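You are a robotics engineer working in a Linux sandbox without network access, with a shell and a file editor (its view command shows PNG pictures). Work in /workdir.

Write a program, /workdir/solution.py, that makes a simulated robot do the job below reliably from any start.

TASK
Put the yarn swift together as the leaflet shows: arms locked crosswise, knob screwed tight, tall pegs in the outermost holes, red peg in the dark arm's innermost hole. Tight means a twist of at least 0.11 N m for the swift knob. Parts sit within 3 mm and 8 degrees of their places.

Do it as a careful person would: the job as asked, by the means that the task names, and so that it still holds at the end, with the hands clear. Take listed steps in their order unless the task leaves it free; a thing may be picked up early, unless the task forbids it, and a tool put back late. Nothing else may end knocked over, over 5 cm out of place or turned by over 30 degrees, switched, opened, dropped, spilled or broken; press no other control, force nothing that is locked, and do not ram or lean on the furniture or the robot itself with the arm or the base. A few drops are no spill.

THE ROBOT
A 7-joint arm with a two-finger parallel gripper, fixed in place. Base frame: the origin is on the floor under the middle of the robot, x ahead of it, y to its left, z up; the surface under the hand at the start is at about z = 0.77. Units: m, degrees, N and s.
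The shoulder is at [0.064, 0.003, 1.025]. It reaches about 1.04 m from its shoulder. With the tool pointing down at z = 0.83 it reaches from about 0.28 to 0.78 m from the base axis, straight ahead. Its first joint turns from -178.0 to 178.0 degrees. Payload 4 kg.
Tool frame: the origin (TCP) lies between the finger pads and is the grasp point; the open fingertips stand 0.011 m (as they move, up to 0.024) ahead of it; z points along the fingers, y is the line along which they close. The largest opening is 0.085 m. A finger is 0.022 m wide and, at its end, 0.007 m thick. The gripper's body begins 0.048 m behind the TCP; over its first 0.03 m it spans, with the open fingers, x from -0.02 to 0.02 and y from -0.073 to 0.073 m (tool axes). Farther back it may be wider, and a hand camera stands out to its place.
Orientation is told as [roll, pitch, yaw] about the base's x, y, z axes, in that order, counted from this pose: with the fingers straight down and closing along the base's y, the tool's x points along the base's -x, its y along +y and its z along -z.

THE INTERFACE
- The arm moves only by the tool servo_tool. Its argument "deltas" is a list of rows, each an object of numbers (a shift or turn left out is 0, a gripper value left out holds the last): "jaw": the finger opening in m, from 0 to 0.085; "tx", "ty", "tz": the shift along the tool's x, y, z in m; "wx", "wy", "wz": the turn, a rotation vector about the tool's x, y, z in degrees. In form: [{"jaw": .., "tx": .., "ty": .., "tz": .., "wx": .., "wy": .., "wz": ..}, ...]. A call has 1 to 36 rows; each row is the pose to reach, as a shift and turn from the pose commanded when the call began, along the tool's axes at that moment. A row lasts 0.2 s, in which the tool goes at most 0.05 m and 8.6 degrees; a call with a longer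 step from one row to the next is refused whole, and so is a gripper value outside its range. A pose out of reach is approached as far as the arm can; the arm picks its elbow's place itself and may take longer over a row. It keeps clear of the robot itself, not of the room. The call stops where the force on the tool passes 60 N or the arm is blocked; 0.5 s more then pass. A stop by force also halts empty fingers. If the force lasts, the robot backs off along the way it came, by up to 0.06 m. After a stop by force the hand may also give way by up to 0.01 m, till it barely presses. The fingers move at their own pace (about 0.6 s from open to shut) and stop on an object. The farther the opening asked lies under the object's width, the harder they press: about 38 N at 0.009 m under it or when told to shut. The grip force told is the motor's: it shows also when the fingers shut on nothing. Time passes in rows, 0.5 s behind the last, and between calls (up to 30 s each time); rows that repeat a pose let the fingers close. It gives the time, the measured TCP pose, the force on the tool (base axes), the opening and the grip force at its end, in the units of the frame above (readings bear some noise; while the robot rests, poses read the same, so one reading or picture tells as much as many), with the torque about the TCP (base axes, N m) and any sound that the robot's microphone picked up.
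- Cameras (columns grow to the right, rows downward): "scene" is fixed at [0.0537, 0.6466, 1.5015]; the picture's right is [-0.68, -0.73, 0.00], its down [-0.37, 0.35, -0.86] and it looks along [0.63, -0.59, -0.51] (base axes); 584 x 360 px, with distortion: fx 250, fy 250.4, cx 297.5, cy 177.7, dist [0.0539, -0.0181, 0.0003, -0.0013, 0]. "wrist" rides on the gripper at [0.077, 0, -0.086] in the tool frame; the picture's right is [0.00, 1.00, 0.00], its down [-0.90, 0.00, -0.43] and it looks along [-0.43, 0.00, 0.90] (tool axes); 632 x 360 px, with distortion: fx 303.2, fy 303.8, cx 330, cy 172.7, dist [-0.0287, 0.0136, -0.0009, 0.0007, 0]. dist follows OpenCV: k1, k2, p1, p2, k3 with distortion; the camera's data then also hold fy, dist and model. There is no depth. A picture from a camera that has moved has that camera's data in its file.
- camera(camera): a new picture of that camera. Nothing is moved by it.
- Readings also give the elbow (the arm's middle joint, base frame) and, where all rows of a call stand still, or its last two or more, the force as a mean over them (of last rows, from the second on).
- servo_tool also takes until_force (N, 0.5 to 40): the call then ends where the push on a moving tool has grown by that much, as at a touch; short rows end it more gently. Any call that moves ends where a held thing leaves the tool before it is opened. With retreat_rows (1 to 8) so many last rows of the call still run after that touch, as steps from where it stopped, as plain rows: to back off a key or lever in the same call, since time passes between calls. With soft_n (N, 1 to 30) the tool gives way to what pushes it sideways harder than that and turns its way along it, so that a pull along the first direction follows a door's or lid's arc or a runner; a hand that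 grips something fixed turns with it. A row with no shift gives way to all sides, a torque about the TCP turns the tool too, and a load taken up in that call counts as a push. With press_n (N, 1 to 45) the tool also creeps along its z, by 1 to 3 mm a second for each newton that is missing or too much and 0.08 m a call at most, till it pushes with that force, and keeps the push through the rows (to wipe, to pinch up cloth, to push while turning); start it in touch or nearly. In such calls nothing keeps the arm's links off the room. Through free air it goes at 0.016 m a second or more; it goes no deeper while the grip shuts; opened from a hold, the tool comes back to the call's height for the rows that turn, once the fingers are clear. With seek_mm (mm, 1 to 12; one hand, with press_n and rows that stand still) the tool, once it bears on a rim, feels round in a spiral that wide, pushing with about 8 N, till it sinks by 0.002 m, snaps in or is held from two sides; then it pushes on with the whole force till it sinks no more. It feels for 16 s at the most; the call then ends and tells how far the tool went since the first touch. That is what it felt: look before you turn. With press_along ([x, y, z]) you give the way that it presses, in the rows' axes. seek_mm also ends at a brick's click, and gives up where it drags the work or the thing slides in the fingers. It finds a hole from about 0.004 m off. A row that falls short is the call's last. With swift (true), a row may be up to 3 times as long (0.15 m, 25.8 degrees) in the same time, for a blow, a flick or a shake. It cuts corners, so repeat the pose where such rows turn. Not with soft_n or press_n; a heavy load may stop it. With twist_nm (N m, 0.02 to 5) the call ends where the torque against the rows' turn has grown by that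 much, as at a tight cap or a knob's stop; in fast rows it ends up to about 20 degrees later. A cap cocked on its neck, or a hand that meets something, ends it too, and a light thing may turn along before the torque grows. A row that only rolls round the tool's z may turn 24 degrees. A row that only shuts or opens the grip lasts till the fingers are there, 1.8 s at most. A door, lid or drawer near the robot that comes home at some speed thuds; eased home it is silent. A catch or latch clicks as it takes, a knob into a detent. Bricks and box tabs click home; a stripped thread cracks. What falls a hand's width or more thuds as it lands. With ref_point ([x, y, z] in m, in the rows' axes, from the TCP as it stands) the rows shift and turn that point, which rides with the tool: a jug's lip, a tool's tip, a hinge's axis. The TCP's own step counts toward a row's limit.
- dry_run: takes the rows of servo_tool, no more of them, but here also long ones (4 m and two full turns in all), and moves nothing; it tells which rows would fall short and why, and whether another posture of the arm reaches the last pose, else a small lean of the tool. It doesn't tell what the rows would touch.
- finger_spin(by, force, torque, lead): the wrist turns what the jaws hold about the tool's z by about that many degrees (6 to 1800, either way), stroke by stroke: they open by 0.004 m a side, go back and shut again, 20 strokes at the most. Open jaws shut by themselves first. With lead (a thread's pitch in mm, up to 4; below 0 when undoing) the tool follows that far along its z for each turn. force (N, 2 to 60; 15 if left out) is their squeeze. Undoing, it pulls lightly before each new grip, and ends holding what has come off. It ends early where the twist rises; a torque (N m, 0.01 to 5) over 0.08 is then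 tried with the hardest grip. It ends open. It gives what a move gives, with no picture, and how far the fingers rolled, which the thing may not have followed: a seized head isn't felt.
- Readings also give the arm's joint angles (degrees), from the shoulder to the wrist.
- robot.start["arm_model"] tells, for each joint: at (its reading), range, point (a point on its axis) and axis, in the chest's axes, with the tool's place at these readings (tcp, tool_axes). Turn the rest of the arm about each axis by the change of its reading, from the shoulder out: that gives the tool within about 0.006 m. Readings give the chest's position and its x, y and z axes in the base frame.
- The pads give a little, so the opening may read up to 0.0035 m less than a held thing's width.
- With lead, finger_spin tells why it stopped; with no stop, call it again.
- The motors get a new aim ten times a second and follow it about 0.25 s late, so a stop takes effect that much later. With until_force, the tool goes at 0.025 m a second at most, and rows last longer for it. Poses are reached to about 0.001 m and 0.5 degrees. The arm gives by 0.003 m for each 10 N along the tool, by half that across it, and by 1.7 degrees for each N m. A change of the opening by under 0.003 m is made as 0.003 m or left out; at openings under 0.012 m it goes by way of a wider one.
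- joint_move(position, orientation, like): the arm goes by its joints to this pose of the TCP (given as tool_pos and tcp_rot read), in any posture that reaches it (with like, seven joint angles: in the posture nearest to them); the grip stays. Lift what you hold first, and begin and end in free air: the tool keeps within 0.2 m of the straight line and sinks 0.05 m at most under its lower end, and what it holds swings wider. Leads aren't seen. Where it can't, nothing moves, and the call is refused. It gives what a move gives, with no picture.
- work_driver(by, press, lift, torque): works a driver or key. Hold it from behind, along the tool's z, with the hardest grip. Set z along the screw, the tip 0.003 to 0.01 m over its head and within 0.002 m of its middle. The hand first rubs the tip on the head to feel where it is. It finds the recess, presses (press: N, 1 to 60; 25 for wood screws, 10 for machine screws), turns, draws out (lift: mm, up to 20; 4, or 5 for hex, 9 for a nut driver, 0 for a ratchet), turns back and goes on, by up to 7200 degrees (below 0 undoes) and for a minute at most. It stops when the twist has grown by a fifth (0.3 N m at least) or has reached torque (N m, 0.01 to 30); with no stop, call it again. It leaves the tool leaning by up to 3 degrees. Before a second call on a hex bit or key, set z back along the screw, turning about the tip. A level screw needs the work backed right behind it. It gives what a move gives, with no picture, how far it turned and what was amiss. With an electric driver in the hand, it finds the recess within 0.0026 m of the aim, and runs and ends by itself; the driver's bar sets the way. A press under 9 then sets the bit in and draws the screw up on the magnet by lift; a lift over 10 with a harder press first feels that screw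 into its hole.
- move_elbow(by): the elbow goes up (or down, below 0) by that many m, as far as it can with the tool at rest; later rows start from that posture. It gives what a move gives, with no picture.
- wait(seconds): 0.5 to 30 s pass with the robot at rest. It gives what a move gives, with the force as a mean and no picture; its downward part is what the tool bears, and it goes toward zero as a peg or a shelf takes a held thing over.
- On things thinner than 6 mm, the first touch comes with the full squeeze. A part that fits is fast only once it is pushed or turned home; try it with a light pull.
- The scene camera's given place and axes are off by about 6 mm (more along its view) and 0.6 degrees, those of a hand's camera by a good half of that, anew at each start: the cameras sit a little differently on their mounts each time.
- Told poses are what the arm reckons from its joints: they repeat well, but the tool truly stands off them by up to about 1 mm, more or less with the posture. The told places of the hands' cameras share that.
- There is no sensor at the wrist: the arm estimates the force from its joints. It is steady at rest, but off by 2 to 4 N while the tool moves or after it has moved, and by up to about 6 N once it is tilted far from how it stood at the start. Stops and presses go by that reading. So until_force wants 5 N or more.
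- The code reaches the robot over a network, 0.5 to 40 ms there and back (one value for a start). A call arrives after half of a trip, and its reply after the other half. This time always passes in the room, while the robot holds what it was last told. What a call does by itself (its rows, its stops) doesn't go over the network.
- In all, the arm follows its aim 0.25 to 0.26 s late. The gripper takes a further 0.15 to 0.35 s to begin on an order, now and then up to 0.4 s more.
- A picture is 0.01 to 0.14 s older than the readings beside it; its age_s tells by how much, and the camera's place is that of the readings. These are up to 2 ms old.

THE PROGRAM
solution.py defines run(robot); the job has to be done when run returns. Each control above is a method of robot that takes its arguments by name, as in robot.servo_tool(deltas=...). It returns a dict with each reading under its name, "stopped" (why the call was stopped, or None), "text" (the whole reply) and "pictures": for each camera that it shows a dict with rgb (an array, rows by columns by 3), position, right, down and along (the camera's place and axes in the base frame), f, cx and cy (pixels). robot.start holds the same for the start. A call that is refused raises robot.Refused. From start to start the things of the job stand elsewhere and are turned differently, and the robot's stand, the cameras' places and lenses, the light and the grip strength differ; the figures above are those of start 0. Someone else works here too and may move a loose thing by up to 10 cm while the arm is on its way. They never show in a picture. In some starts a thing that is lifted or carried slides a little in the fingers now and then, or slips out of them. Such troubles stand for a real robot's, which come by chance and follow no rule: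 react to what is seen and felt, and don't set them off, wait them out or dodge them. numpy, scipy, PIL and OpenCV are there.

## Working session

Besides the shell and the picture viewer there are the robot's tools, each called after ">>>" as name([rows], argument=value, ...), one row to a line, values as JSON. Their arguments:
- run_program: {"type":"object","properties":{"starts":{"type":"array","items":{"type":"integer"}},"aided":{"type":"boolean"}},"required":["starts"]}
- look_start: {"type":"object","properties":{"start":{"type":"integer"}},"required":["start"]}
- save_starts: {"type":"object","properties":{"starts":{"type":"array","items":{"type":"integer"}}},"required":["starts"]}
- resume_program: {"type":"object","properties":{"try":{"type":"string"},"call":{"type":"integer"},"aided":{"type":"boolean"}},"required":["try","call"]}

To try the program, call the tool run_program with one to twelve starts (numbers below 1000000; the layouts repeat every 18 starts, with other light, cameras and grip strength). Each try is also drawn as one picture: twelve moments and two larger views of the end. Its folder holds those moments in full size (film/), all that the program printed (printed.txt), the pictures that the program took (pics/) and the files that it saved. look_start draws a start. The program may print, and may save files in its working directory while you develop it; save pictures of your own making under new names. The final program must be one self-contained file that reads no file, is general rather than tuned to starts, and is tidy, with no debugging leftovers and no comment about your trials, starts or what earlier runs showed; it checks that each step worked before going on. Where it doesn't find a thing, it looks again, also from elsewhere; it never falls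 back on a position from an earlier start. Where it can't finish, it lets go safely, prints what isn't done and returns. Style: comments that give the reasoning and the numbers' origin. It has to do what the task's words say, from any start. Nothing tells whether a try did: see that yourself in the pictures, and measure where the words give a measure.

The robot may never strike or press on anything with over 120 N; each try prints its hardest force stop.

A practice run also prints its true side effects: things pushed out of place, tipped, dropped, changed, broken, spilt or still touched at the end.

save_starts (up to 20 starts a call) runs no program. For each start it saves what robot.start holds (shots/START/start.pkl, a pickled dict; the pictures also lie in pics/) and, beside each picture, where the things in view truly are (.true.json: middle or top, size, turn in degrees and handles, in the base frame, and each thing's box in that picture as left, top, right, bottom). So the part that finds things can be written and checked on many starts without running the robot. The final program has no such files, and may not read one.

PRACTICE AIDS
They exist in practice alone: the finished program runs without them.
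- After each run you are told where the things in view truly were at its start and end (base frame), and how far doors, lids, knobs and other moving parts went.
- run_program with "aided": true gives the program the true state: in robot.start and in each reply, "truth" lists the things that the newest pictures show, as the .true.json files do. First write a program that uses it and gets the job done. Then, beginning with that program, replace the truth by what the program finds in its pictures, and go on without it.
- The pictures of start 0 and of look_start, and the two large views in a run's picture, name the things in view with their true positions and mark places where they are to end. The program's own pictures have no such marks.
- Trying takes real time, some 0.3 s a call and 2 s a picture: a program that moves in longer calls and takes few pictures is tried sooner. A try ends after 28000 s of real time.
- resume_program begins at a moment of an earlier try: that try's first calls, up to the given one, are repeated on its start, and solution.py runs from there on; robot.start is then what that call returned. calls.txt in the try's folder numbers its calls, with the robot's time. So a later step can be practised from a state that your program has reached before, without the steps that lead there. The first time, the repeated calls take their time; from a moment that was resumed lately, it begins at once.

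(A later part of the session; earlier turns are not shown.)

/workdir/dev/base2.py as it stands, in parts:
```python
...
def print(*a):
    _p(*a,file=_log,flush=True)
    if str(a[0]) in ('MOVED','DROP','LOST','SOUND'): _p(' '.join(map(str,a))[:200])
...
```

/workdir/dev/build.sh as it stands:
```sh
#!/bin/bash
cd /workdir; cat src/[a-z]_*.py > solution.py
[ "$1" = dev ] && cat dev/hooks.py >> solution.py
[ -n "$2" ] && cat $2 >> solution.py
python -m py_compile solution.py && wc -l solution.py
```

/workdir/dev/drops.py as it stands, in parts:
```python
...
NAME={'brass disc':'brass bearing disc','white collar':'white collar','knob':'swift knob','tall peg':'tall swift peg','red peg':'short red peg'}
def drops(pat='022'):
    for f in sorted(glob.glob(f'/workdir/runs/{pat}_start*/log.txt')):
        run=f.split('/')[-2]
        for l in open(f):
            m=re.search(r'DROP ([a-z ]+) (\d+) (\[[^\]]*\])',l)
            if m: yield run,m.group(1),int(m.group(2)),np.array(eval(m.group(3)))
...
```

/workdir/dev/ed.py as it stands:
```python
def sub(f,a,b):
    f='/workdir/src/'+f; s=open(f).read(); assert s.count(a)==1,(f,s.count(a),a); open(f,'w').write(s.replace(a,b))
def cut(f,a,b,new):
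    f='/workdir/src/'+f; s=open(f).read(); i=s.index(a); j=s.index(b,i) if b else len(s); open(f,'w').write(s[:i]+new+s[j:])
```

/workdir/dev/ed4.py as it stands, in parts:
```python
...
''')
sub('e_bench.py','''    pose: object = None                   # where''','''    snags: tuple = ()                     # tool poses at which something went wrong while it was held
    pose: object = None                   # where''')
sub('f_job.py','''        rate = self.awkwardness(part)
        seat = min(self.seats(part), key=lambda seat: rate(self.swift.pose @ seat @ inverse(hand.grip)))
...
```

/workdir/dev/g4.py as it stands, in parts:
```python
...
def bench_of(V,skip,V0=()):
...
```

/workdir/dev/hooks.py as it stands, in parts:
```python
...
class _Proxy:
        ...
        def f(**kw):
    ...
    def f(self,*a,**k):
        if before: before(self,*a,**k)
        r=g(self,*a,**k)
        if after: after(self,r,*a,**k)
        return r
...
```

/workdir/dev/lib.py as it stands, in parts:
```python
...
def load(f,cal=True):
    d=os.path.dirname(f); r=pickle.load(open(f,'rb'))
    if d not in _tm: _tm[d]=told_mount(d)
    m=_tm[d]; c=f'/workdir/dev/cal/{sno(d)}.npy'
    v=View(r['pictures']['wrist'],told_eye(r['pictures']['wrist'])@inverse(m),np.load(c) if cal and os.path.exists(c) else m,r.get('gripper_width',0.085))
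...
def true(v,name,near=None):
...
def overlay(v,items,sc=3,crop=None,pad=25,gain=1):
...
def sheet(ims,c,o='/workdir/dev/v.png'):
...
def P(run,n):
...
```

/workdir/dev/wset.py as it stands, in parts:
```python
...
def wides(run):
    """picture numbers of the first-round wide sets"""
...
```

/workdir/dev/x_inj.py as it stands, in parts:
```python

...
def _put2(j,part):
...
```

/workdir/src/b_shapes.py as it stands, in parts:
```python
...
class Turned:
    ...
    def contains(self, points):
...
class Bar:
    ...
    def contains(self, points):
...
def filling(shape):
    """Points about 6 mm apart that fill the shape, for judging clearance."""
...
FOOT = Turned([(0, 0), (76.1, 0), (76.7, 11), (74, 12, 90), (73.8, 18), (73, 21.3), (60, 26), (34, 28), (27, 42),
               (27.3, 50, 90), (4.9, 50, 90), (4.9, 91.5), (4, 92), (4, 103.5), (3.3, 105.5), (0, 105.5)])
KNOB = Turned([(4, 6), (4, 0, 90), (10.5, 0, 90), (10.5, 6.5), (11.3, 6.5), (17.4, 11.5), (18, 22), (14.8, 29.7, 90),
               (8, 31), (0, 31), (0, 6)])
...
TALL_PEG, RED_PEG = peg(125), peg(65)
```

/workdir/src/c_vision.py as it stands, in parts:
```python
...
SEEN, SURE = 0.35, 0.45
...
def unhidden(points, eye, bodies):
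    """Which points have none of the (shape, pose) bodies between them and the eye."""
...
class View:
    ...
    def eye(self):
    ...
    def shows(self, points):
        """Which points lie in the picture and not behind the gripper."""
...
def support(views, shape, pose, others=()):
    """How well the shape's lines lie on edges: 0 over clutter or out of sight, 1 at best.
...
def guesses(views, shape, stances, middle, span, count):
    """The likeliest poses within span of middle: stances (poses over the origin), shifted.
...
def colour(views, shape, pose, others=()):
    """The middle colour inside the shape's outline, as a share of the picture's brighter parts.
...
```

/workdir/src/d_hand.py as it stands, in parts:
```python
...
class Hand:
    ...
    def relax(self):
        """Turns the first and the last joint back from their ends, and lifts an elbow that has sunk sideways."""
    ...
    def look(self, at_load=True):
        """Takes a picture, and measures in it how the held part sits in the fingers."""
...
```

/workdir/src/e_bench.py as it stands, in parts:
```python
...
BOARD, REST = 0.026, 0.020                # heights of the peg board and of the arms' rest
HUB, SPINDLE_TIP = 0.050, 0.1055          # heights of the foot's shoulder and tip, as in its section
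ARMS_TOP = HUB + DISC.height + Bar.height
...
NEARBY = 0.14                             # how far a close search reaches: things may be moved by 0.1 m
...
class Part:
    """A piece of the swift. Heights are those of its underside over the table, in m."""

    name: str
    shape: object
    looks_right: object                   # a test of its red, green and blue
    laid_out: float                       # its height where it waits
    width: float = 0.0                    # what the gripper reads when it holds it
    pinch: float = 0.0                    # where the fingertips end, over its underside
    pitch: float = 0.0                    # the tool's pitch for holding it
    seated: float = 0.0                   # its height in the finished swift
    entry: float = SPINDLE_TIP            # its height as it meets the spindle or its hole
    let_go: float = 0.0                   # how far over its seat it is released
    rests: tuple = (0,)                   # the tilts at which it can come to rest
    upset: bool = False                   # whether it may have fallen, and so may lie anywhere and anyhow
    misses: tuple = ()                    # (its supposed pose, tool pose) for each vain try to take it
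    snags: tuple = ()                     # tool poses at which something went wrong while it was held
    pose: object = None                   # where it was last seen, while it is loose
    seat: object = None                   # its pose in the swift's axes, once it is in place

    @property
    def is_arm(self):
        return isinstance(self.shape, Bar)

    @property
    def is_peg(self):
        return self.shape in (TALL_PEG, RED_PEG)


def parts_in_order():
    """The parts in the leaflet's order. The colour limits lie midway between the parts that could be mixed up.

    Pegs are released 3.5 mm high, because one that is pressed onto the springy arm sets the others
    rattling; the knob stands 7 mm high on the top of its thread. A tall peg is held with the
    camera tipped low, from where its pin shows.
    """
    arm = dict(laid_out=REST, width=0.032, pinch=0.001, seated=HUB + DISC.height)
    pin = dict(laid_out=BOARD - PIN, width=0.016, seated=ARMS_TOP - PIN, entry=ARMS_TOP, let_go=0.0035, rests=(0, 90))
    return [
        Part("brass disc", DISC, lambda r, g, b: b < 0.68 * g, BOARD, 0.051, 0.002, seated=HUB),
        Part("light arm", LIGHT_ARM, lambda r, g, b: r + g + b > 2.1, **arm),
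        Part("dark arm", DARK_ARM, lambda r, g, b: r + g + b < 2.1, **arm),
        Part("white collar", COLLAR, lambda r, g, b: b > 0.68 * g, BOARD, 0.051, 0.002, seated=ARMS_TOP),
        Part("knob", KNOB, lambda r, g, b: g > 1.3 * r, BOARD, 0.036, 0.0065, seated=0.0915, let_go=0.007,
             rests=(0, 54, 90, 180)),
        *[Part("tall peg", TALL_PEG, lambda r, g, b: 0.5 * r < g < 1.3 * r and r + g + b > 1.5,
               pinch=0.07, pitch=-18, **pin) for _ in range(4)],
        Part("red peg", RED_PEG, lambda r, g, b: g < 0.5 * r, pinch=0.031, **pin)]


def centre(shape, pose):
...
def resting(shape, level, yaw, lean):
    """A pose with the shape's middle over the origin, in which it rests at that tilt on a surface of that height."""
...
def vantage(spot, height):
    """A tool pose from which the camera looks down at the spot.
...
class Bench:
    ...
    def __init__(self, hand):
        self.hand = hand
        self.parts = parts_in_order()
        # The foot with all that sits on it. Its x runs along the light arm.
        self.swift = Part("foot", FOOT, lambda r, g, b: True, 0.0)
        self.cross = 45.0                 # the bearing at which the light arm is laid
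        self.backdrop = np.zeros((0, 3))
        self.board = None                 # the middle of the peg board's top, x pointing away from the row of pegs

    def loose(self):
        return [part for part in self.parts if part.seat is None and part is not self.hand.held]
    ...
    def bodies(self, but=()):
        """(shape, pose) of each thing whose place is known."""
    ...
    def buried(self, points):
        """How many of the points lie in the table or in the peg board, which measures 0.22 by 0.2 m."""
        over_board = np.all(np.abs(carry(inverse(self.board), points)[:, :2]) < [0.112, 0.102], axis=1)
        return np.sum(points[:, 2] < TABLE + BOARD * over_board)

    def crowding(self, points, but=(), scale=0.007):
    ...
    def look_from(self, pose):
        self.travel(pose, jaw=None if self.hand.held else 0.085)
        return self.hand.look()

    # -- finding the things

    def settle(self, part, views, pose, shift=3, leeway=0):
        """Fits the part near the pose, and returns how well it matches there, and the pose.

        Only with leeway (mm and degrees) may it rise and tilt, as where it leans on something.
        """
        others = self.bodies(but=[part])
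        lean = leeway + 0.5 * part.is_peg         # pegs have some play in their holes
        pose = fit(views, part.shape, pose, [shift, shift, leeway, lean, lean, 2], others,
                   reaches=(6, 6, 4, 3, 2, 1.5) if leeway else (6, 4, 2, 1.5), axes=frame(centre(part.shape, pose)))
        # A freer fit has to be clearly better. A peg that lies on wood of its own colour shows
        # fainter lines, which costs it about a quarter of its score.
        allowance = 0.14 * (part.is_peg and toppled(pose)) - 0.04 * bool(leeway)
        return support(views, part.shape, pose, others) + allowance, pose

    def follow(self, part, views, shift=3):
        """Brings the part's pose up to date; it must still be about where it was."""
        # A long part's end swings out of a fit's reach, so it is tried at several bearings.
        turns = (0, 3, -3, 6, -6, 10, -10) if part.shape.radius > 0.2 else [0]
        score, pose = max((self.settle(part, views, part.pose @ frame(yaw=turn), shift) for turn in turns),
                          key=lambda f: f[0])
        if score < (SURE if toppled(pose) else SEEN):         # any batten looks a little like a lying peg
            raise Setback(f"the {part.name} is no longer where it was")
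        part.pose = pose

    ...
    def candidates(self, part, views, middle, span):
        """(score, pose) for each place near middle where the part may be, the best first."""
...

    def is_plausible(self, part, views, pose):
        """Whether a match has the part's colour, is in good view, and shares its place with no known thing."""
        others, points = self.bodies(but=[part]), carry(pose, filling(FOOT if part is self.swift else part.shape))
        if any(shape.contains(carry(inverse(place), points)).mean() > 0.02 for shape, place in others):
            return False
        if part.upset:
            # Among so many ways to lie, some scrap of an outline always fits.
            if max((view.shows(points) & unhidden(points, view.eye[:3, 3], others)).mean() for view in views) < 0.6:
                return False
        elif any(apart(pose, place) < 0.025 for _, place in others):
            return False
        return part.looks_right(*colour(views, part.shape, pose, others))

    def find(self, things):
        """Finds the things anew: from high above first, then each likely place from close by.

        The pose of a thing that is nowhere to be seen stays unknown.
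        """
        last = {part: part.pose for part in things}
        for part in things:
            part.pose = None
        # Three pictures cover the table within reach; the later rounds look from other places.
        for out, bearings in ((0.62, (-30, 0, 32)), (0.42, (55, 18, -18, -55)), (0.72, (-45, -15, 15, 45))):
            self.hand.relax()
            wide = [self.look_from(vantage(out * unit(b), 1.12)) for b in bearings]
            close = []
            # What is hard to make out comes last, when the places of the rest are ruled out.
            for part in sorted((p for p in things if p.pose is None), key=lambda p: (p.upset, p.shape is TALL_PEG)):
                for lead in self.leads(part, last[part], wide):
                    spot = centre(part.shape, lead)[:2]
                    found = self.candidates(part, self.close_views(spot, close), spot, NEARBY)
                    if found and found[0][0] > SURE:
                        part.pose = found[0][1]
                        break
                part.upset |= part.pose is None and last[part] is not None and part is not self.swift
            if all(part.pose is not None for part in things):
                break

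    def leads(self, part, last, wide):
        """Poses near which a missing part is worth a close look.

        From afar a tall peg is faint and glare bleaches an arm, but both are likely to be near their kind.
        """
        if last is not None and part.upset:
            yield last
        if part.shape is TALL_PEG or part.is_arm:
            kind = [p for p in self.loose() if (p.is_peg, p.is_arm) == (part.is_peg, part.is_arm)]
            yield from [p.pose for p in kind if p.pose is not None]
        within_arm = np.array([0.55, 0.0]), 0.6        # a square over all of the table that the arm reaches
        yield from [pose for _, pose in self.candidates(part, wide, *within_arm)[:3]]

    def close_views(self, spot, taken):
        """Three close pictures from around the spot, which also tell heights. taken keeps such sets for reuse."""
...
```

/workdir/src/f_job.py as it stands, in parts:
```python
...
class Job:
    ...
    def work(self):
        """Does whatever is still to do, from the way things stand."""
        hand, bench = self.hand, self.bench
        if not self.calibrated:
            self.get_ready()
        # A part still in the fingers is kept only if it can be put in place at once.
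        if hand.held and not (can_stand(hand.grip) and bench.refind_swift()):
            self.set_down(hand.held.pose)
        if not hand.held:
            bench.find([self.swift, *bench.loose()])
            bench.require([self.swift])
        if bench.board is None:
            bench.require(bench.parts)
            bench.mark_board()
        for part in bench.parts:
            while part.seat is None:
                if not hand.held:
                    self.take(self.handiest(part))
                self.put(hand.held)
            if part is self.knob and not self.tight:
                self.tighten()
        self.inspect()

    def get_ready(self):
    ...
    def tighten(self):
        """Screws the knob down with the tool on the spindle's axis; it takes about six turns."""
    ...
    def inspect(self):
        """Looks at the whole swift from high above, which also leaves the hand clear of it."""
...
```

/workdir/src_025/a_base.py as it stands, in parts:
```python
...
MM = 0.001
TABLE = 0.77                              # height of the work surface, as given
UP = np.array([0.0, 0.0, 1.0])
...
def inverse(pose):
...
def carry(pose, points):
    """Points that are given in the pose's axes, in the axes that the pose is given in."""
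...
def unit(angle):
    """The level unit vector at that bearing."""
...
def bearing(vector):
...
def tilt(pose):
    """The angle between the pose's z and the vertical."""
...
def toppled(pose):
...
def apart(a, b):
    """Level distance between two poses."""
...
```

```bash
cd /workdir/dev; cat > g5.py <<'E'
from g4 import *
C=pickle.load(open('wset.pkl','rb')); C=[c for c in C if 'tall' in c[3]['name'] and c[3]['centre'][2]<.8]
out=[]
for run,n0,n,t in C[int(sys.argv[1])::2]:
    V=[P(run,n+k) for k in range(3)]; V0=[P(run,n0+k) for k in range(3)]
    b,part=bench_of(V,t,V0)
    c=b.candidates(part,V,np.array([.55,0]),.6)
    old=[support(V0,part.shape,p) for s,p in c]
    out.append((run,n0,n,t,c,old))
pickle.dump(out,open(f'g5_{sys.argv[1]}.pkl','wb'))
E
(timeout 570 python g5.py 0 > /tmp/a0.txt 2>&1 &  timeout 570 python g5.py 1 > /tmp/a1.txt 2>&1; wait); cat /tmp/a0.txt /tmp/a1.txt; cat > g6.py <<'E'
from g4 import *
ims=[]
for run,n0,n,t,c,old in pickle.load(open('g5_0.pkl','rb'))+pickle.load(open('g5_1.pkl','rb')):
    V=[P(run,n+k) for k in range(3)]
    print(run,n,t['centre'],t['tilt'])
    top=sorted(zip(c,old),key=lambda f:-(f[0][0]-max(f[1],0)))[:5]
    for (s,p),o in top: print(f'    {s:.2f} {o:.2f}',np.round(centre(TALL_PEG,p),3),f't{tilt(p):.0f}')
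    if len(ims)<8 and n not in (91,):
      for v in V[1:]: ims.append(overlay(v,[(TALL_PEG,p) for (s,p),o in top],sc=1))
sheet(ims,2)
E
python g6.py
```

```text
023_start24 98 [0.478, 0.191, 0.778] 90
    0.52 -0.09 [ 0.47 -0.31  0.8 ] t90
    0.47 -0.12 [ 0.46 -0.33  0.78] t90
    0.46 -0.09 [ 0.47 -0.32  0.78] t90
    0.44 -0.10 [ 0.46 -0.33  0.78] t82
    0.42 -0.05 [ 0.46 -0.35  0.78] t90
027_start31 69 [0.426, 0.026, 0.778] 90
    0.60 -0.00 [0.43 0.03 0.78] t90
    0.56 -0.00 [0.42 0.03 0.77] t92
    0.56 -0.01 [0.44 0.04 0.78] t99
    0.52 -0.01 [0.45 0.04 0.81] t98
    0.45 -0.04 [ 0.48 -0.18  0.83] t90
027_start31 91 [0.423, 0.029, 0.778] 90
    0.64 -0.01 [0.42 0.03 0.78] t90
    0.59 -0.01 [0.42 0.03 0.77] t93
    0.52 -0.03 [0.47 0.02 0.86] t90
    0.52 -0.03 [0.47 0.02 0.8 ] t100
    0.50 -0.06 [0.42 0.03 0.77] t101
027_start31 113 [0.446, 0.016, 0.778] 90
    0.50 0.01 [0.48 0.02 0.86] t90
    0.51 0.03 [0.45 0.02 0.78] t90
    0.46 0.01 [0.44 0.02 0.8 ] t90
    0.45 -0.00 [ 0.48 -0.17  0.83] t90
    0.50 0.05 [0.47 0.03 0.86] t90
031_start5 108 [0.536, 0.156, 0.778] 90
    0.46 -0.06 [ 0.61 -0.3   0.78] t90
    0.44 -0.05 [ 0.62 -0.34  0.78] t90
    0.40 -0.06 [ 0.61 -0.3   0.78] t88
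    0.40 -0.07 [ 0.59 -0.31  0.78] t82
    0.38 -0.10 [ 0.59 -0.31  0.78] t90
024_start26 99 [0.446, 0.202, 0.799] 112
    0.53 0.01 [ 0.43 -0.    0.86] t92
    0.49 -0.08 [0.45 0.22 0.83] t90
    0.47 -0.08 [0.45 0.22 0.82] t96
    0.46 -0.06 [0.46 0.23 0.85] t105
    0.46 -0.02 [0.45 0.19 0.81] t83
027_start31 91 [0.45, 0.012, 0.778] 90
    0.53 -0.01 [0.46 0.02 0.78] t97
    0.52 -0.03 [0.47 0.02 0.86] t90
    0.52 -0.03 [0.47 0.02 0.8 ] t100
    0.51 -0.01 [0.45 0.01 0.78] t90
    0.48 -0.03 [0.47 0.02 0.86] t90
027_start31 113 [0.451, -0.078, 0.778] 90
    0.50 0.01 [0.48 0.02 0.86] t90
    0.46 0.01 [0.44 0.02 0.8 ] t90
    0.45 -0.00 [ 0.48 -0.17  0.83] t90
    0.50 0.05 [0.47 0.03 0.86] t90
    0.44 0.00 [0.46 0.04 0.83] t90
027_start31 142 [0.402, 0.047, 0.778] 90
    0.67 0.01 [0.4  0.05 0.78] t90
    0.62 0.01 [0.4  0.05 0.77] t93
    0.57 0.01 [0.41 0.05 0.8 ] t85
    0.51 -0.00 [0.42 0.06 0.8 ] t94
    0.50 -0.00 [0.47 0.02 0.82] t104
```

View /workdir/dev/v.png

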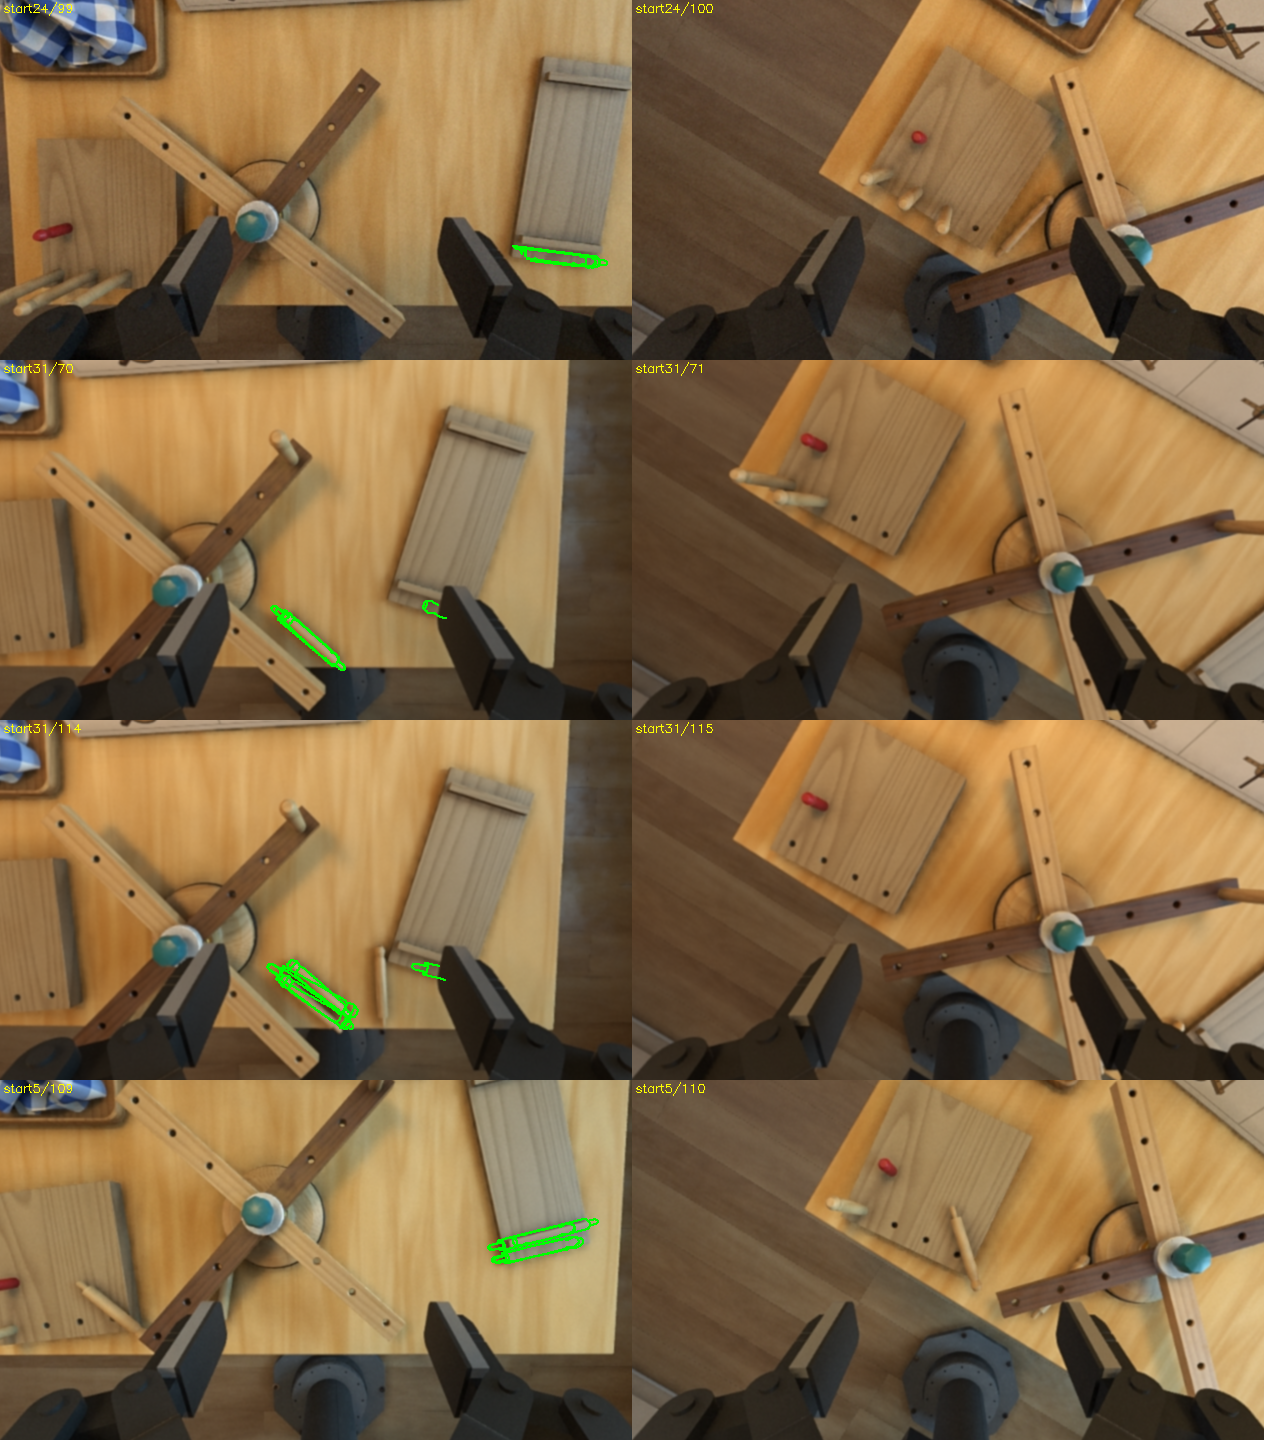

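```bash
cd /workdir/dev; cat > g7.py <<'E'
from g4 import *
for ns in ((76,77,78),):
    V=[P('030_start13',n) for n in ns]; t=true(V[0],'swift knob'); b,part=bench_of(V,t); spot=np.array(t['centre'][:2])
    for span,count in ((.14,5),(.015,3)):
      for grp in np.arange(0,360,4).reshape(3,-1):
        st=[resting(KNOB,BOARD,y,90) for y in grp]
        print(span,[(np.round((centre(KNOB,g)[:2]-spot)*1000).tolist(),round(bearing(g[:3,2])),round(b.settle(part,V,g)[0],2)) for g in guesses(V,KNOB,st,spot,span,count)])
E
python g7.py | sed 's/np.float64//g'
```

```text
0.14 [([-28.0, -47.0], 4, (0.31)), ([-61.0, -45.0], 4, (0.43)), ([-33.0, 35.0], 0, (0.3)), ([-31.0, 5.0], 4, (0.38)), ([45.0, 64.0], 112, (0.24))]
0.14 [([-54.0, -45.0], -176, (0.54)), ([-56.0, -7.0], -176, (0.49)), ([-54.0, -56.0], 180, (0.52)), ([9.0, 0.0], -176, (0.36)), ([45.0, 71.0], 120, (0.3))]
0.14 [([-28.0, -45.0], -4, (0.27)), ([-28.0, -31.0], -4, (0.27)), ([-40.0, 0.0], -8, (0.32)), ([-28.0, -56.0], -4, (0.33)), ([-33.0, 35.0], -4, (0.32))]
0.015 [([2.0, 0.0], 0, (0.63)), ([-14.0, -2.0], 4, (0.16))]
0.015 [([9.0, 0.0], -176, (0.36)), ([-12.0, 2.0], 156, (0.2)), ([-12.0, -7.0], -172, (0.17))]
0.015 [([2.0, 0.0], -4, (0.62)), ([-14.0, -5.0], -16, (0.14)), ([0.0, 9.0], -88, (0.27))]
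```

```bash
cd /workdir/dev; cat > g8.py <<'E'
from g4 import *
from drops import drops
import sys
def show(run,V,V0,t,spot):
    b,part=bench_of(V,t,V0)
    c=b.candidates(part,V,spot,.14)
    s=''
    for sc,p in c[:7]:
        d=np.linalg.norm(centre(part.shape,p)-t['centre'])
        s+=f" {'T' if d<.006 else 'n' if d<.04 else 'F'} {support(V,part.shape,p,b.bodies([part])):.2f}/{support(V0,part.shape,p):.2f} z{centre(part.shape,p)[2]:.2f} |"
    print(run,t['centre'][2],s,flush=True)
jobs=[]
for ns,spot in (((117,118,119),(.5,.35)),((160,161,162),(.44,.5)),((111,112,113),(.55,.15))):
    V=[P('031_start5',n) for n in ns]; t={'name':'tall swift peg','centre':[0.536, 0.156, 0.778]}
    jobs.append(('031_start5',V,[P('031_start5',11+k) for k in range(3)],t,np.array(spot)))
seen={}
for run,nm,n,spot in drops():
    if nm!='tall peg': continue
    v=P(run,n); T=[t for t in v.truth if t['name']==NAME[nm] and not abs(t['centre'][2]-.8415)<.002 and (run,tuple(t['centre'])) not in seen]
    if not T: continue
    t=min(T,key=lambda t:np.linalg.norm(t['centre'][:2]-spot)); seen[run,tuple(t['centre'])]=1
    if t['tilt']<30: continue
    W=wides(run); jobs.append((run,[P(run,n+k) for k in range(3)],[P(run,W[1][0]+k) for k in range(3)],t,spot))
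for j in jobs[int(sys.argv[1])::2]: show(*j)
E
(timeout 570 python g8.py 0 > /tmp/a0.txt 2>&1 &  timeout 570 python g8.py 1 > /tmp/a1.txt 2>&1; wait); cat /tmp/a0.txt /tmp/a1.txt
```

```text
031_start5 0.778  F 0.32/0.28 z0.78 | F 0.31/0.26 z0.78 | F 0.31/0.28 z0.78 | F 0.31/0.28 z0.78 | F 0.35/0.27 z0.77 | F 0.30/0.26 z0.78 | F 0.30/0.30 z0.78 |
031_start5 0.778  F 0.47/0.01 z0.83 | F 0.33/0.01 z0.86 | n 0.34/-0.00 z0.80 | F 0.29/0.08 z0.78 | F 0.33/-0.01 z0.79 | F 0.32/0.01 z0.86 | n 0.28/-0.01 z0.80 |
022_start24 0.789  T 0.58/-0.01 z0.79 | n 0.39/0.00 z0.78 | n 0.35/-0.01 z0.80 | n 0.38/-0.03 z0.80 | F 0.28/-0.03 z0.86 | n 0.25/-0.02 z0.80 | n 0.24/-0.03 z0.78 |
022_start25 0.778  T 0.60/0.01 z0.78 | T 0.58/0.01 z0.78 | T 0.43/0.02 z0.78 | T 0.41/-0.00 z0.78 | F 0.39/0.05 z0.83 | n 0.39/0.03 z0.78 | T 0.41/0.01 z0.78 |
022_start27 0.778  T 0.55/0.00 z0.78 | T 0.55/0.00 z0.78 | T 0.53/0.00 z0.78 | T 0.53/0.01 z0.78 | T 0.41/0.04 z0.78 | n 0.30/0.14 z0.78 | n 0.29/0.01 z0.78 |
022_start28 0.778  T 0.43/-0.01 z0.78 | T 0.43/-0.01 z0.78 | n 0.38/0.01 z0.78 | n 0.37/-0.01 z0.78 | F 0.36/-0.02 z0.82 | F 0.30/0.06 z0.86 | F 0.28/0.09 z0.86 |
022_start29 0.778  T 0.41/-0.05 z0.78 | T 0.42/-0.04 z0.78 | T 0.39/-0.04 z0.78 | n 0.30/-0.05 z0.78 | T 0.29/-0.03 z0.78 | F 0.28/0.03 z0.86 | n 0.31/-0.05 z0.78 |
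022_start30 0.778  T 0.33/-0.00 z0.78 | T 0.33/-0.04 z0.78 | F 0.32/-0.03 z0.80 | n 0.31/0.00 z0.78 | F 0.31/-0.02 z0.83 | T 0.33/0.00 z0.78 | n 0.28/-0.02 z0.80 |
031_start5 0.778  F 0.38/0.05 z0.86 | F 0.33/-0.02 z0.86 | F 0.33/0.16 z0.78 | F 0.35/-0.02 z0.85 | F 0.31/0.04 z0.86 | F 0.31/0.09 z0.78 | F 0.29/0.07 z0.80 |
022_start23 0.778  T 0.47/-0.05 z0.78 | T 0.43/-0.04 z0.78 | n 0.39/-0.02 z0.78 | T 0.36/-0.07 z0.78 | F 0.38/0.14 z0.80 | n 0.37/-0.05 z0.79 | F 0.37/0.14 z0.80 |
022_start24 0.801  T 0.64/-0.10 z0.80 | n 0.45/-0.02 z0.81 | n 0.40/-0.11 z0.80 | n 0.34/0.01 z0.78 | n 0.32/0.01 z0.79 | n 0.32/0.06 z0.78 | n 0.27/-0.03 z0.83 |
022_start26 0.778  T 0.38/0.01 z0.78 | T 0.39/0.00 z0.78 | T 0.34/-0.04 z0.78 | T 0.38/0.01 z0.78 | T 0.38/0.01 z0.78 | n 0.38/0.03 z0.80 | T 0.33/-0.03 z0.78 |
022_start27 0.778  F 0.40/0.02 z0.80 | F 0.38/0.03 z0.83 | F 0.37/0.04 z0.80 | T 0.36/-0.02 z0.78 | F 0.35/0.02 z0.83 | F 0.35/0.03 z0.80 | F 0.35/-0.01 z0.83 |
022_start28 0.789  T 0.54/-0.02 z0.79 | T 0.52/-0.02 z0.79 | n 0.36/-0.04 z0.78 | n 0.35/-0.05 z0.80 | F 0.34/-0.06 z0.80 | n 0.38/-0.01 z0.79 | n 0.37/0.00 z0.79 |
022_start29 0.008  F 0.30/-0.05 z0.80 | F 0.26/0.23 z0.80 | F 0.25/-0.06 z0.86 | F 0.28/0.19 z0.78 | F 0.24/-0.06 z0.83 | F 0.27/0.22 z0.80 | F 0.23/-0.04 z0.83 |
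022_start30 0.794  T 0.52/0.04 z0.80 | n 0.38/0.01 z0.80 | F 0.30/0.16 z0.87 | F 0.24/-0.03 z0.83 | F 0.28/0.04 z0.87 | F 0.24/-0.04 z0.80 | n 0.28/0.11 z0.79 |
```

```bash
cd /workdir/dev; cp -r ../src ../src_031; python - <<'E'
from ed import *
sub('e_bench.py','''        self.board = None                 # the middle of the peg board's top, x pointing away from the row of pegs
''','''        self.board = None                 # the middle of the peg board's top, x pointing away from the row of pegs
        self.before_pegs = []             # pictures of the table from before any peg was lifted
''')
sub('e_bench.py','''        over_board = np.all(np.abs(carry(inverse(self.board), points)[:, :2]) < [0.112, 0.102], axis=1)
        return np.sum(points[:, 2] < TABLE + BOARD * over_board)
''','''        top = TABLE
        if self.board is not None:
            top += BOARD * np.all(np.abs(carry(inverse(self.board), points)[:, :2]) < [0.112, 0.102], axis=1)
        return np.sum(points[:, 2] < top)
''')
sub('e_bench.py','''        return self.hand.look()

    # -- finding''','''        return self.hand.look()

    def overview(self, out=0.62, bearings=(-30, 0, 32)):
        """Pictures from high above. The usual three cover the table within reach."""
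        self.hand.relax()
        return [self.look_from(vantage(out * unit(b), 1.12)) for b in bearings]

    # -- finding''')
cut('e_bench.py','''        # A freer fit has to be clearly better.''','''    def follow(''','''        score = support(views, part.shape, pose, others) - 0.04 * bool(leeway)    # a freer fit has to be clearly better
        if part.is_peg and toppled(pose):
            # On wood of its own colour a peg loses about a quarter of its score. Any batten or board's
            # edge matches as well as that, but those did so before the peg fell.
            score += 0.14 - max(support(self.before_pegs, part.shape, pose), 0)
        return score, pose

''')
sub('e_bench.py','''(SURE if toppled(pose) else SEEN):         # any batten looks a little like a lying peg''','''(SURE if toppled(pose) else SEEN):''')
cut('e_bench.py','''    def is_plausible(''','''    def leads(''','''    def is_plausible(self, part, views, pose):
        """Whether a match has the part's colour, is in good view, and neither hovers nor lies in another thing."""
        others, points = self.bodies(but=[part]), carry(pose, filling(FOOT if part is self.swift else part.shape))

        def share_inside(probes):
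            return sum(shape.contains(carry(inverse(place), probes)).mean() for shape, place in others)

        if share_inside(points) > 0.02:
            return False
        if toppled(pose) or pose[2, 3] > TABLE + part.laid_out + MM:
            if not (self.buried(under := points - 0.012 * UP) or share_inside(under)):
                return False
        if part.upset:
            # Among so many ways to lie, some scrap of an outline always fits.
            if max((view.shows(points) & unhidden(points, view.eye[:3, 3], others)).mean() for view in views) < 0.6:
                return False
        elif any(apart(pose, place) < 0.025 for _, place in others):
            return False
        return part.looks_right(*colour(views, part.shape, pose, others))

    def locate(self, part, views, spot):
        """The part's pose near the spot, or None."""
        found = self.candidates(part, views, spot, NEARBY)
        if found and part.upset:
            # Edges all around may have crowded out the right stance, so the best place is searched by itself.
            found += self.candidates(part, views, centre(part.shape, found[0][1])[:2], 0.015)
        score, pose = max(found, key=lambda f: f[0], default=(0, None))
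        return pose if score > SURE else None

    def find(self, things):
        """Finds the things anew: from high above first, then each likely place from close by.

        The pose of a thing that is nowhere to be seen stays unknown.
        """
        last = {part: part.pose for part in things}
        for part in things:
            part.pose = None
        # The later rounds look from nearer and from farther out.
        for places in ((), (0.42, (55, 18, -18, -55)), (0.72, (-45, -15, 15, 45))):
            wide, close = self.overview(*places), []
            # What is hard to make out comes last, when the places of the rest are ruled out.
            for part in sorted((p for p in things if p.pose is None), key=lambda p: (p.upset, p.shape is TALL_PEG)):
                for lead in self.leads(part, last[part], wide):
                    spot = centre(part.shape, lead)[:2]
                    part.pose = self.locate(part, self.close_views(spot, close), spot)
                    if part.pose is not None:
                        break
                part.upset |= part.pose is None and last[part] is not None and part is not self.swift
            if all(part.pose is not None for part in things):
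                break

''')
sub('e_bench.py','''        yield from [pose for _, pose in self.candidates(part, wide, *within_arm)[:3]]
''','''        places = []
        for _, pose in self.candidates(part, wide, *within_arm):
            if len(places) < 3 and all(apart(pose, place) > NEARBY / 2 for place in places):
                places.append(pose)
        yield from places
''')
sub('e_bench.py','''    pin = dict(''','''    flat = dict(laid_out=BOARD, width=0.051, pinch=0.002, rests=(0, 28))
    pin = dict(''')
sub('e_bench.py','''b < 0.68 * g, BOARD, 0.051, 0.002, seated=HUB),''','''b < 0.68 * g, seated=HUB, **flat),''')
sub('e_bench.py','''b > 0.68 * g, BOARD, 0.051, 0.002, seated=ARMS_TOP),''','''b > 0.68 * g, seated=ARMS_TOP, **flat),''')
sub('e_bench.py','''    rests: tuple = (0,)                   # the tilts at which it can come to rest''','''    rests: tuple = (0,)                   # the tilts at which it can come to rest, if need be leaning on a neighbour''')
sub('f_job.py','''                self.tighten()
        self.inspect()''','''                self.tighten()
                bench.before_pegs = bench.overview()
        self.inspect()''')
E
cd ..; awk 'length>120{print FILENAME": "FNR}' src/*.py; cd dev; cat > g9.py <<'E'
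from g4 import *
from drops import drops
import sys
def show(run,V,V0,t,spot):
    b,part=bench_of(V,t,V0); b.before_pegs=V0; t0=time.time()
    p=b.locate(part,V,spot)
    print(run,part.name,'z',t['centre'][2],'tilt',t['tilt'],'->',*([np.round((centre(part.shape,p)-t['centre'])*1000,1),f'{tilt(p):.0f} {b.settle(part,V,p)[0]:.2f}'] if p is not None else ['NONE']),f'{time.time()-t0:.0f}s',flush=True)
jobs=[]
def add(run,ns,name,spot=None,t=None):
    V=[P(run,n) for n in ns]; t=t or true(V[0],name) or true(V[1],name); W=wides(run)
    jobs.append((run,V,[P(run,W[1][0]+k) for k in range(3)],t,np.array(spot or t['centre'][:2])))
for ns,spot in (((117,118,119),(.5,.35)),((160,161,162),(.44,.5)),((111,112,113),(.55,.15))):
    add('031_start5',ns,'',spot,{'name':'tall swift peg','centre':[0.536, 0.156, 0.778],'tilt':90})
add('030_start13',(76,77,78),'swift knob'); add('031_start13',(59,60,61),'swift knob'); add('031_start13',(114,115,116),'swift knob')
add('031_start31',(43,44,45),'brass bearing disc'); add('031_start31',(50,51,52),'brass bearing disc')
seen={}
for run,nm,n,spot in drops():
    v=P(run,n); T=[t for t in v.truth if t['name']==NAME[nm] and not (nm=='tall peg' and abs(t['centre'][2]-.8415)<.002) and (run,tuple(t['centre'])) not in seen]
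    if not T: continue
    t=min(T,key=lambda t:np.linalg.norm(t['centre'][:2]-spot)); seen[run,tuple(t['centre'])]=1
    W=wides(run); jobs.append((run,[P(run,n+k) for k in range(3)],[P(run,W[1][0]+k) for k in range(3)],t,spot))
for j in jobs[int(sys.argv[1])::2]: show(*j)
E
(python g9.py 0 > /tmp/a0.txt 2>&1 &  python g9.py 1 > /tmp/a1.txt 2>&1; wait); cat /tmp/a0.txt /tmp/a1.txt | sort -k2,3
```

```text
Still running in the background as job /tmp/bash_jobs.1000/56e156ed1fd0 (pid 8921).
```

```bash
cat /tmp/bash_jobs.1000/56e156ed1fd0/stdout /tmp/bash_jobs.1000/56e156ed1fd0/stderr | cut -c1-150
```

```text
022_start24 brass disc z 0.808 tilt 14 -> [0.5 0.1 1.7] 15 0.74 30s
022_start25 brass disc z 0.802 tilt 0 -> [-0.9  0.2  0. ] 0 0.94 33s
022_start26 brass disc z 0.81 tilt 18 -> [-0.6 -0.3 -2.5] 14 0.75 31s
022_start27 brass disc z 0.81 tilt 20 -> [-0.7 -0.3  2.9] 28 0.74 28s
022_start28 brass disc z 0.802 tilt 0 -> [-0.4 -0.6  0. ] 0 0.94 30s
022_start29 brass disc z 0.802 tilt 0 -> [-1.   0.2  0. ] 0 0.88 35s
022_start30 brass disc z 0.808 tilt 14 -> [-0.1  0.5 -2.3] 18 0.79 27s
031_start31 brass disc z 0.815 tilt 35 -> [ 0.1  0.6 -0.8] 35 0.71 26s
031_start31 brass disc z 0.815 tilt 35 -> [-0.3  0.4  0.3] 35 0.69 35s
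022_start23 knob z 0.811 tilt 0 -> [-0.2 -0.2  0.5] 0 0.79 49s
022_start24 knob z 0.811 tilt 0 -> [ 0.3 -0.5  0.5] 0 0.82 49s
022_start25 knob z 0.811 tilt 180 -> [-0.4  0.5  0.5] 180 0.88 48s
022_start26 knob z 0.814 tilt 162 -> [-0.7 -0.1  0.4] 164 0.80 49s
022_start27 knob z 0.813 tilt 90 -> [-0.7  0.3  1. ] 90 0.62 52s
022_start28 knob z 0.813 tilt 90 -> [-0.9 -0.7  1. ] 90 0.75 44s
022_start30 knob z 0.785 tilt 180 -> [-0.4  0.6  0.5] 180 0.84 44s
030_start13 knob z 0.814 tilt 94 -> [ 1.9  0.4 -3.9] 84 0.66 60s
031_start13 knob z 0.811 tilt 180 -> [ 1.1 -0.2  0.5] 180 0.89 51s
031_start13 knob z 0.813 tilt 90 -> [0.  0.5 1. ] 90 0.65 56s
022_start23 red peg z 0.828 tilt 0 -> [-0.5 -0.4  0.5] 0 0.68 35s
022_start24 red peg z 0.828 tilt 0 -> [0.8 0.2 0.5] 0 0.77 34s
022_start25 red peg z 0.828 tilt 0 -> [-0.8 -0.3  0.5] 0 0.74 32s
022_start26 red peg z 0.828 tilt 0 -> [ 0.1 -0.1  0.5] 0 0.75 29s
022_start28 red peg z 0.821 tilt 13 -> [-0.4 -0.1 -1.3] 14 0.70 29s
022_start29 red peg z 0.828 tilt 0 -> [-0.4 -0.4  0.5] 0 0.73 31s
022_start30 red peg z 0.828 tilt 0 -> [-0.4 -0.1  0.5] 0 0.74 28s
022_start23 tall peg z 0.778 tilt 90 -> [-1.4  0.2  1.4] 91 0.61 38s
022_start24 tall peg z 0.789 tilt 101 -> [ 0.8 -0.  -0.6] 101 0.72 42s
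022_start24 tall peg z 0.801 tilt 113 -> [ 0.6 -1.2  1. ] 112 0.81 41s
022_start25 tall peg z 0.778 tilt 90 -> [-0.2  0.7  0.1] 90 0.74 42s
022_start25 tall peg z 0.858 tilt 0 -> [-0.4 -0.1  0.5] 0 0.58 45s
022_start26 tall peg z 0.778 tilt 90 -> [-0.3  0.1  0.1] 90 0.51 41s
022_start26 tall peg z 0.858 tilt 0 -> [-0.8 -0.5  0.5] 0 0.55 47s
022_start27 tall peg z 0.778 tilt 90 -> [-1.1 -0.2  0.1] 90 0.50 39s
022_start27 tall peg z 0.778 tilt 90 -> [-1.5 -0.2  0.1] 90 0.69 39s
022_start28 tall peg z 0.778 tilt 90 -> [-0.5  0.2  0.1] 90 0.57 37s
022_start28 tall peg z 0.789 tilt 101 -> [-1.   0.1 -0.7] 101 0.67 35s
022_start29 tall peg z 0.008 tilt 90 -> NONE 35s
022_start29 tall peg z 0.778 tilt 90 -> [ 1.1 -0.   0.1] 90 0.55 35s
022_start30 tall peg z 0.778 tilt 90 -> [1.2 1.2 0.1] 90 0.48 37s
022_start30 tall peg z 0.794 tilt 95 -> [-0.6  0.2  0.9] 95 0.62 37s
031_start5 tall peg z 0.778 tilt 90 -> NONE 41s
031_start5 tall peg z 0.778 tilt 90 -> [-13.9 114.5  80.1] 90 0.45 40s
031_start5 tall peg z 0.778 tilt 90 -> [-53.  310.8  77. ] 92 0.49 45s
022_start23 white collar z 0.801 tilt 0 -> [ 0.  -0.4  0. ] 0 0.93 32s
022_start25 white collar z 0.801 tilt 0 -> [-0.7  0.8  0. ] 0 0.96 33s
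022_start28 white collar z 0.775 tilt 180 -> [-0.7 -0.1  0. ] 0 0.96 29s
```

```bash
cd /workdir; dev/build.sh dev dev/x_inj.py
```

```text
1486 solution.py
```

>>> run_program(starts=[31,5,13,9], aided=true)

```text
start 31: the program ran to its end; ended at 1725 s after 651 calls; force stops 0; side effects: none; picture: runs/032_start31/film.png
truly, at the start (base frame, m): swift foot middle [0.529, 0.188, 0.823], turned 96.0 degrees; brass bearing disc middle [0.574, 0.536, 0.802], turned -86.0 degrees; light swift arm middle [0.606, -0.223, 0.799], turned -17.0 degrees; dark swift arm middle [0.625, -0.16, 0.799], turned -17.0 degrees; white collar middle [0.581, 0.448, 0.801], turned -86.0 degrees; tall swift peg middle [0.43, 0.556, 0.842], turned -86.0 degrees; tall swift peg middle [0.433, 0.506, 0.842], turned -86.0 degrees; tall swift peg middle [0.437, 0.457, 0.842], turned -86.0 degrees; tall swift peg middle [0.441, 0.407, 0.842], turned -86.0 degrees; short red peg middle [0.498, 0.546, 0.812], turned -86.0 degrees; swift knob middle [0.504, 0.467, 0.811], turned -86.0 degrees; arm rest board middle [0.615, -0.191, 0.78], turned -107.0 degrees
truly, at the end (base frame, m): swift foot middle [0.529, 0.188, 0.823], turned 95.0 degrees; brass bearing disc middle [0.53, 0.188, 0.826], turned -165.0 degrees; light swift arm middle [0.53, 0.188, 0.841], turned 48.0 degrees; dark swift arm middle [0.529, 0.188, 0.841], turned -43.0 degrees; white collar middle [0.529, 0.188, 0.855], turned -78.0 degrees; tall swift peg middle [0.671, 0.343, 0.895], turned -178.0 degrees; tall swift peg middle [0.388, 0.032, 0.895], turned 0.0 degrees; tall swift peg middle [0.684, 0.045, 0.895], turned 65.0 degrees; tall swift peg middle [0.375, 0.331, 0.895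], turned 12.0 degrees; short red peg middle [0.463, 0.249, 0.865], turned -59.0 degrees; swift knob middle [0.529, 0.188, 0.877], turned -137.0 degrees
Setback: the brass disc is no longer where it was.
Setback: INJECTED drop of the brass disc.
Setback: INJECTED drop of the knob.
Setback: the knob is no longer where it was.
Setback: the knob is no longer where it was.
Setback: INJECTED drop of the tall peg.
Setback: INJECTED drop of the tall peg.
Setback: INJECTED drop of the red peg.
The swift is put together.

start 5: the program ran to its end; ended at 2672 s after 735 calls; force stops 0; side effects: sw peg1 on the floor; sw peg2 on the floor; picture: runs/032_start5/film.png
truly, at the start (base frame, m): swift foot middle [0.644, 0.081, 0.823], turned -144.0 degrees; brass bearing disc middle [0.625, 0.45, 0.802], turned -84.0 degrees; light swift arm middle [0.743, -0.328, 0.799], turned 14.0 degrees; dark swift arm middle [0.727, -0.264, 0.799], turned 14.0 degrees; white collar middle [0.635, 0.363, 0.801], turned -84.0 degrees; tall swift peg middle [0.48, 0.465, 0.842], turned -84.0 degrees; tall swift peg middle [0.485, 0.415, 0.842], turned -84.0 degrees; tall swift peg middle [0.491, 0.365, 0.842], turned -84.0 degrees; tall swift peg middle [0.497, 0.316, 0.842], turned -84.0 degrees; short red peg middle [0.549, 0.457, 0.812], turned -84.0 degrees; swift knob middle [0.558, 0.378, 0.811], turned -84.0 degrees; peg board middle [0.576, 0.4, 0.783], turned -84.0 degrees
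truly, at the end (base frame, m): swift foot middle [0.644, 0.082, 0.823], turned -144.0 degrees; brass bearing disc middle [0.644, 0.082, 0.826], turned -44.0 degrees; light swift arm middle [0.644, 0.082, 0.841], turned 50.0 degrees; dark swift arm middle [0.644, 0.081, 0.841], turned -39.0 degrees; white collar middle [0.644, 0.081, 0.855], turned -126.0 degrees; tall swift peg middle [0.51, -0.08, 0.895], turned -56.0 degrees; tall swift peg middle [-0.206, 0.845, 0.008], turned 132.0 degrees; tall swift peg middle [0.807, -0.052, 0.895], turned 137.0 degrees; swift knob middle [0.644, 0.082, 0.877], turned -18.0 degrees; peg board middle [0.622, 0.406, 0.783], turned -77.0 degrees
Setback: the white collar is no longer where it was.
Setback: INJECTED drop of the knob.
Setback: INJECTED drop of the tall peg.
Setback: INJECTED drop of the tall peg.
Setback: INJECTED drop of the tall peg.
Setback: the tall peg is no longer where it was.
Setback: the tall peg is no longer where it was.
Setback: the tall peg is no longer where it was.
Setback: the tall peg is no longer where it was.
Setback: the tall peg is no longer where it was.
Setback: the tall peg is nowhere to be seen.
Not done: put the tall peg in place; put the tall peg in place; put the red peg in place.

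start 13: the program ran to its end; ended at 881 s after 342 calls; force stops 0; side effects: none; picture: runs/032_start13/film.png
truly, at the start (base frame, m): swift foot middle [0.529, 0.188, 0.823], turned 96.0 degrees; brass bearing disc middle [0.574, 0.536, 0.802], turned -86.0 degrees; light swift arm middle [0.606, -0.223, 0.799], turned -17.0 degrees; dark swift arm middle [0.625, -0.16, 0.799], turned -17.0 degrees; white collar middle [0.581, 0.448, 0.801], turned -86.0 degrees; tall swift peg middle [0.43, 0.556, 0.842], turned -86.0 degrees; tall swift peg middle [0.433, 0.506, 0.842], turned -86.0 degrees; tall swift peg middle [0.437, 0.457, 0.842], turned -86.0 degrees; tall swift peg middle [0.441, 0.407, 0.842], turned -86.0 degrees; short red peg middle [0.498, 0.546, 0.812], turned -86.0 degrees; swift knob middle [0.504, 0.467, 0.811], turned -86.0 degrees; peg board middle [0.523, 0.488, 0.783], turned -86.0 degrees
truly, at the end (base frame, m): swift foot middle [0.529, 0.188, 0.823], turned 96.0 degrees; light swift arm middle [0.53, 0.188, 0.841], turned 47.0 degrees; dark swift arm middle [0.53, 0.188, 0.841], turned -42.0 degrees; white collar middle [0.53, 0.188, 0.855], turned -78.0 degrees; tall swift peg middle [0.374, 0.328, 0.895], turned 3.0 degrees; tall swift peg middle [0.673, 0.342, 0.895], turned -102.0 degrees; tall swift peg middle [0.387, 0.034, 0.895], turned -2.0 degrees; tall swift peg middle [0.686, 0.047, 0.895], turned 69.0 degrees; short red peg middle [0.463, 0.248, 0.865], turned -72.0 degrees; swift knob middle [0.529, 0.188, 0.877], turned -175.0 degrees
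Setback: INJECTED drop of the knob.
Setback: INJECTED drop of the red peg.
The swift is put together.

start 9: the program ran to its end; ended at 2310 s after 688 calls; force stops 1, the hardest at 76 N; side effects: none; picture: runs/032_start9/film.png
truly, at the start (base frame, m): swift foot middle [0.44, 0.033, 0.823], turned -51.0 degrees; brass bearing disc middle [0.485, 0.429, 0.802], turned -90.0 degrees; light swift arm middle [0.611, -0.317, 0.799], turned 4.0 degrees; dark swift arm middle [0.606, -0.251, 0.799], turned 4.0 degrees; white collar middle [0.485, 0.341, 0.801], turned -90.0 degrees; tall swift peg middle [0.342, 0.46, 0.842], turned -90.0 degrees; tall swift peg middle [0.342, 0.41, 0.842], turned -90.0 degrees; tall swift peg middle [0.342, 0.36, 0.842], turned -90.0 degrees; tall swift peg middle [0.342, 0.31, 0.842], turned -90.0 degrees; short red peg middle [0.41, 0.445, 0.812], turned -90.0 degrees; swift knob middle [0.41, 0.365, 0.811], turned -90.0 degrees; yarn swift leaflet middle [0.803, 0.059, 0.903], turned -80.0 degrees; peg board middle [0.43, 0.385, 0.783], turned -90.0 degrees
truly, at the end (base frame, m): swift foot middle [0.44, 0.033, 0.823], turned -53.0 degrees; light swift arm middle [0.44, 0.033, 0.841], turned 62.0 degrees; dark swift arm middle [0.44, 0.033, 0.841], turned -27.0 degrees; white collar middle [0.44, 0.033, 0.855], turned -71.0 degrees; tall swift peg middle [0.54, 0.217, 0.895], turned -155.0 degrees; tall swift peg middle [0.34, -0.152, 0.895], turned -166.0 degrees; tall swift peg middle [0.626, -0.064, 0.895], turned 18.0 degrees; tall swift peg middle [0.384, 0.127, 0.778], turned 82.0 degrees; short red peg middle [0.41, 0.445, 0.812], turned -90.0 degrees; swift knob middle [0.44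, 0.033, 0.877], turned -145.0 degrees; taper candle middle [1.043, -0.035, 1.103], turned 180.0 degrees; yarn swift leaflet middle [0.834, 0.059, 0.903], turned -76.0 degrees; taper candle middle [1.126, 0.077, 1.103], turned 180.0 degrees; taper candle middle [1.14, -0.02, 1.148], turned 180.0 degrees; candelabra middle [1.14, -0.02, 0.925], turned 180.0 degrees; taper candle middle [1.155, -0.117, 1.103], turned 180.0 degrees
Setback: INJECTED drop of the brass disc.
Setback: INJECTED drop of the knob.
Setback: INJECTED drop of the tall peg.
Setback: INJECTED drop of the tall peg.
Setback: the tall peg is no longer where it was.
Setback: the arm was stopped on its way.
Setback: the arm was stopped on its way.
Setback: the tall peg is no longer where it was.
Setback: the tall peg is no longer where it was.
Setback: the arm was stopped on its way.
Not done: put the tall peg in place; put the red peg in place.
```

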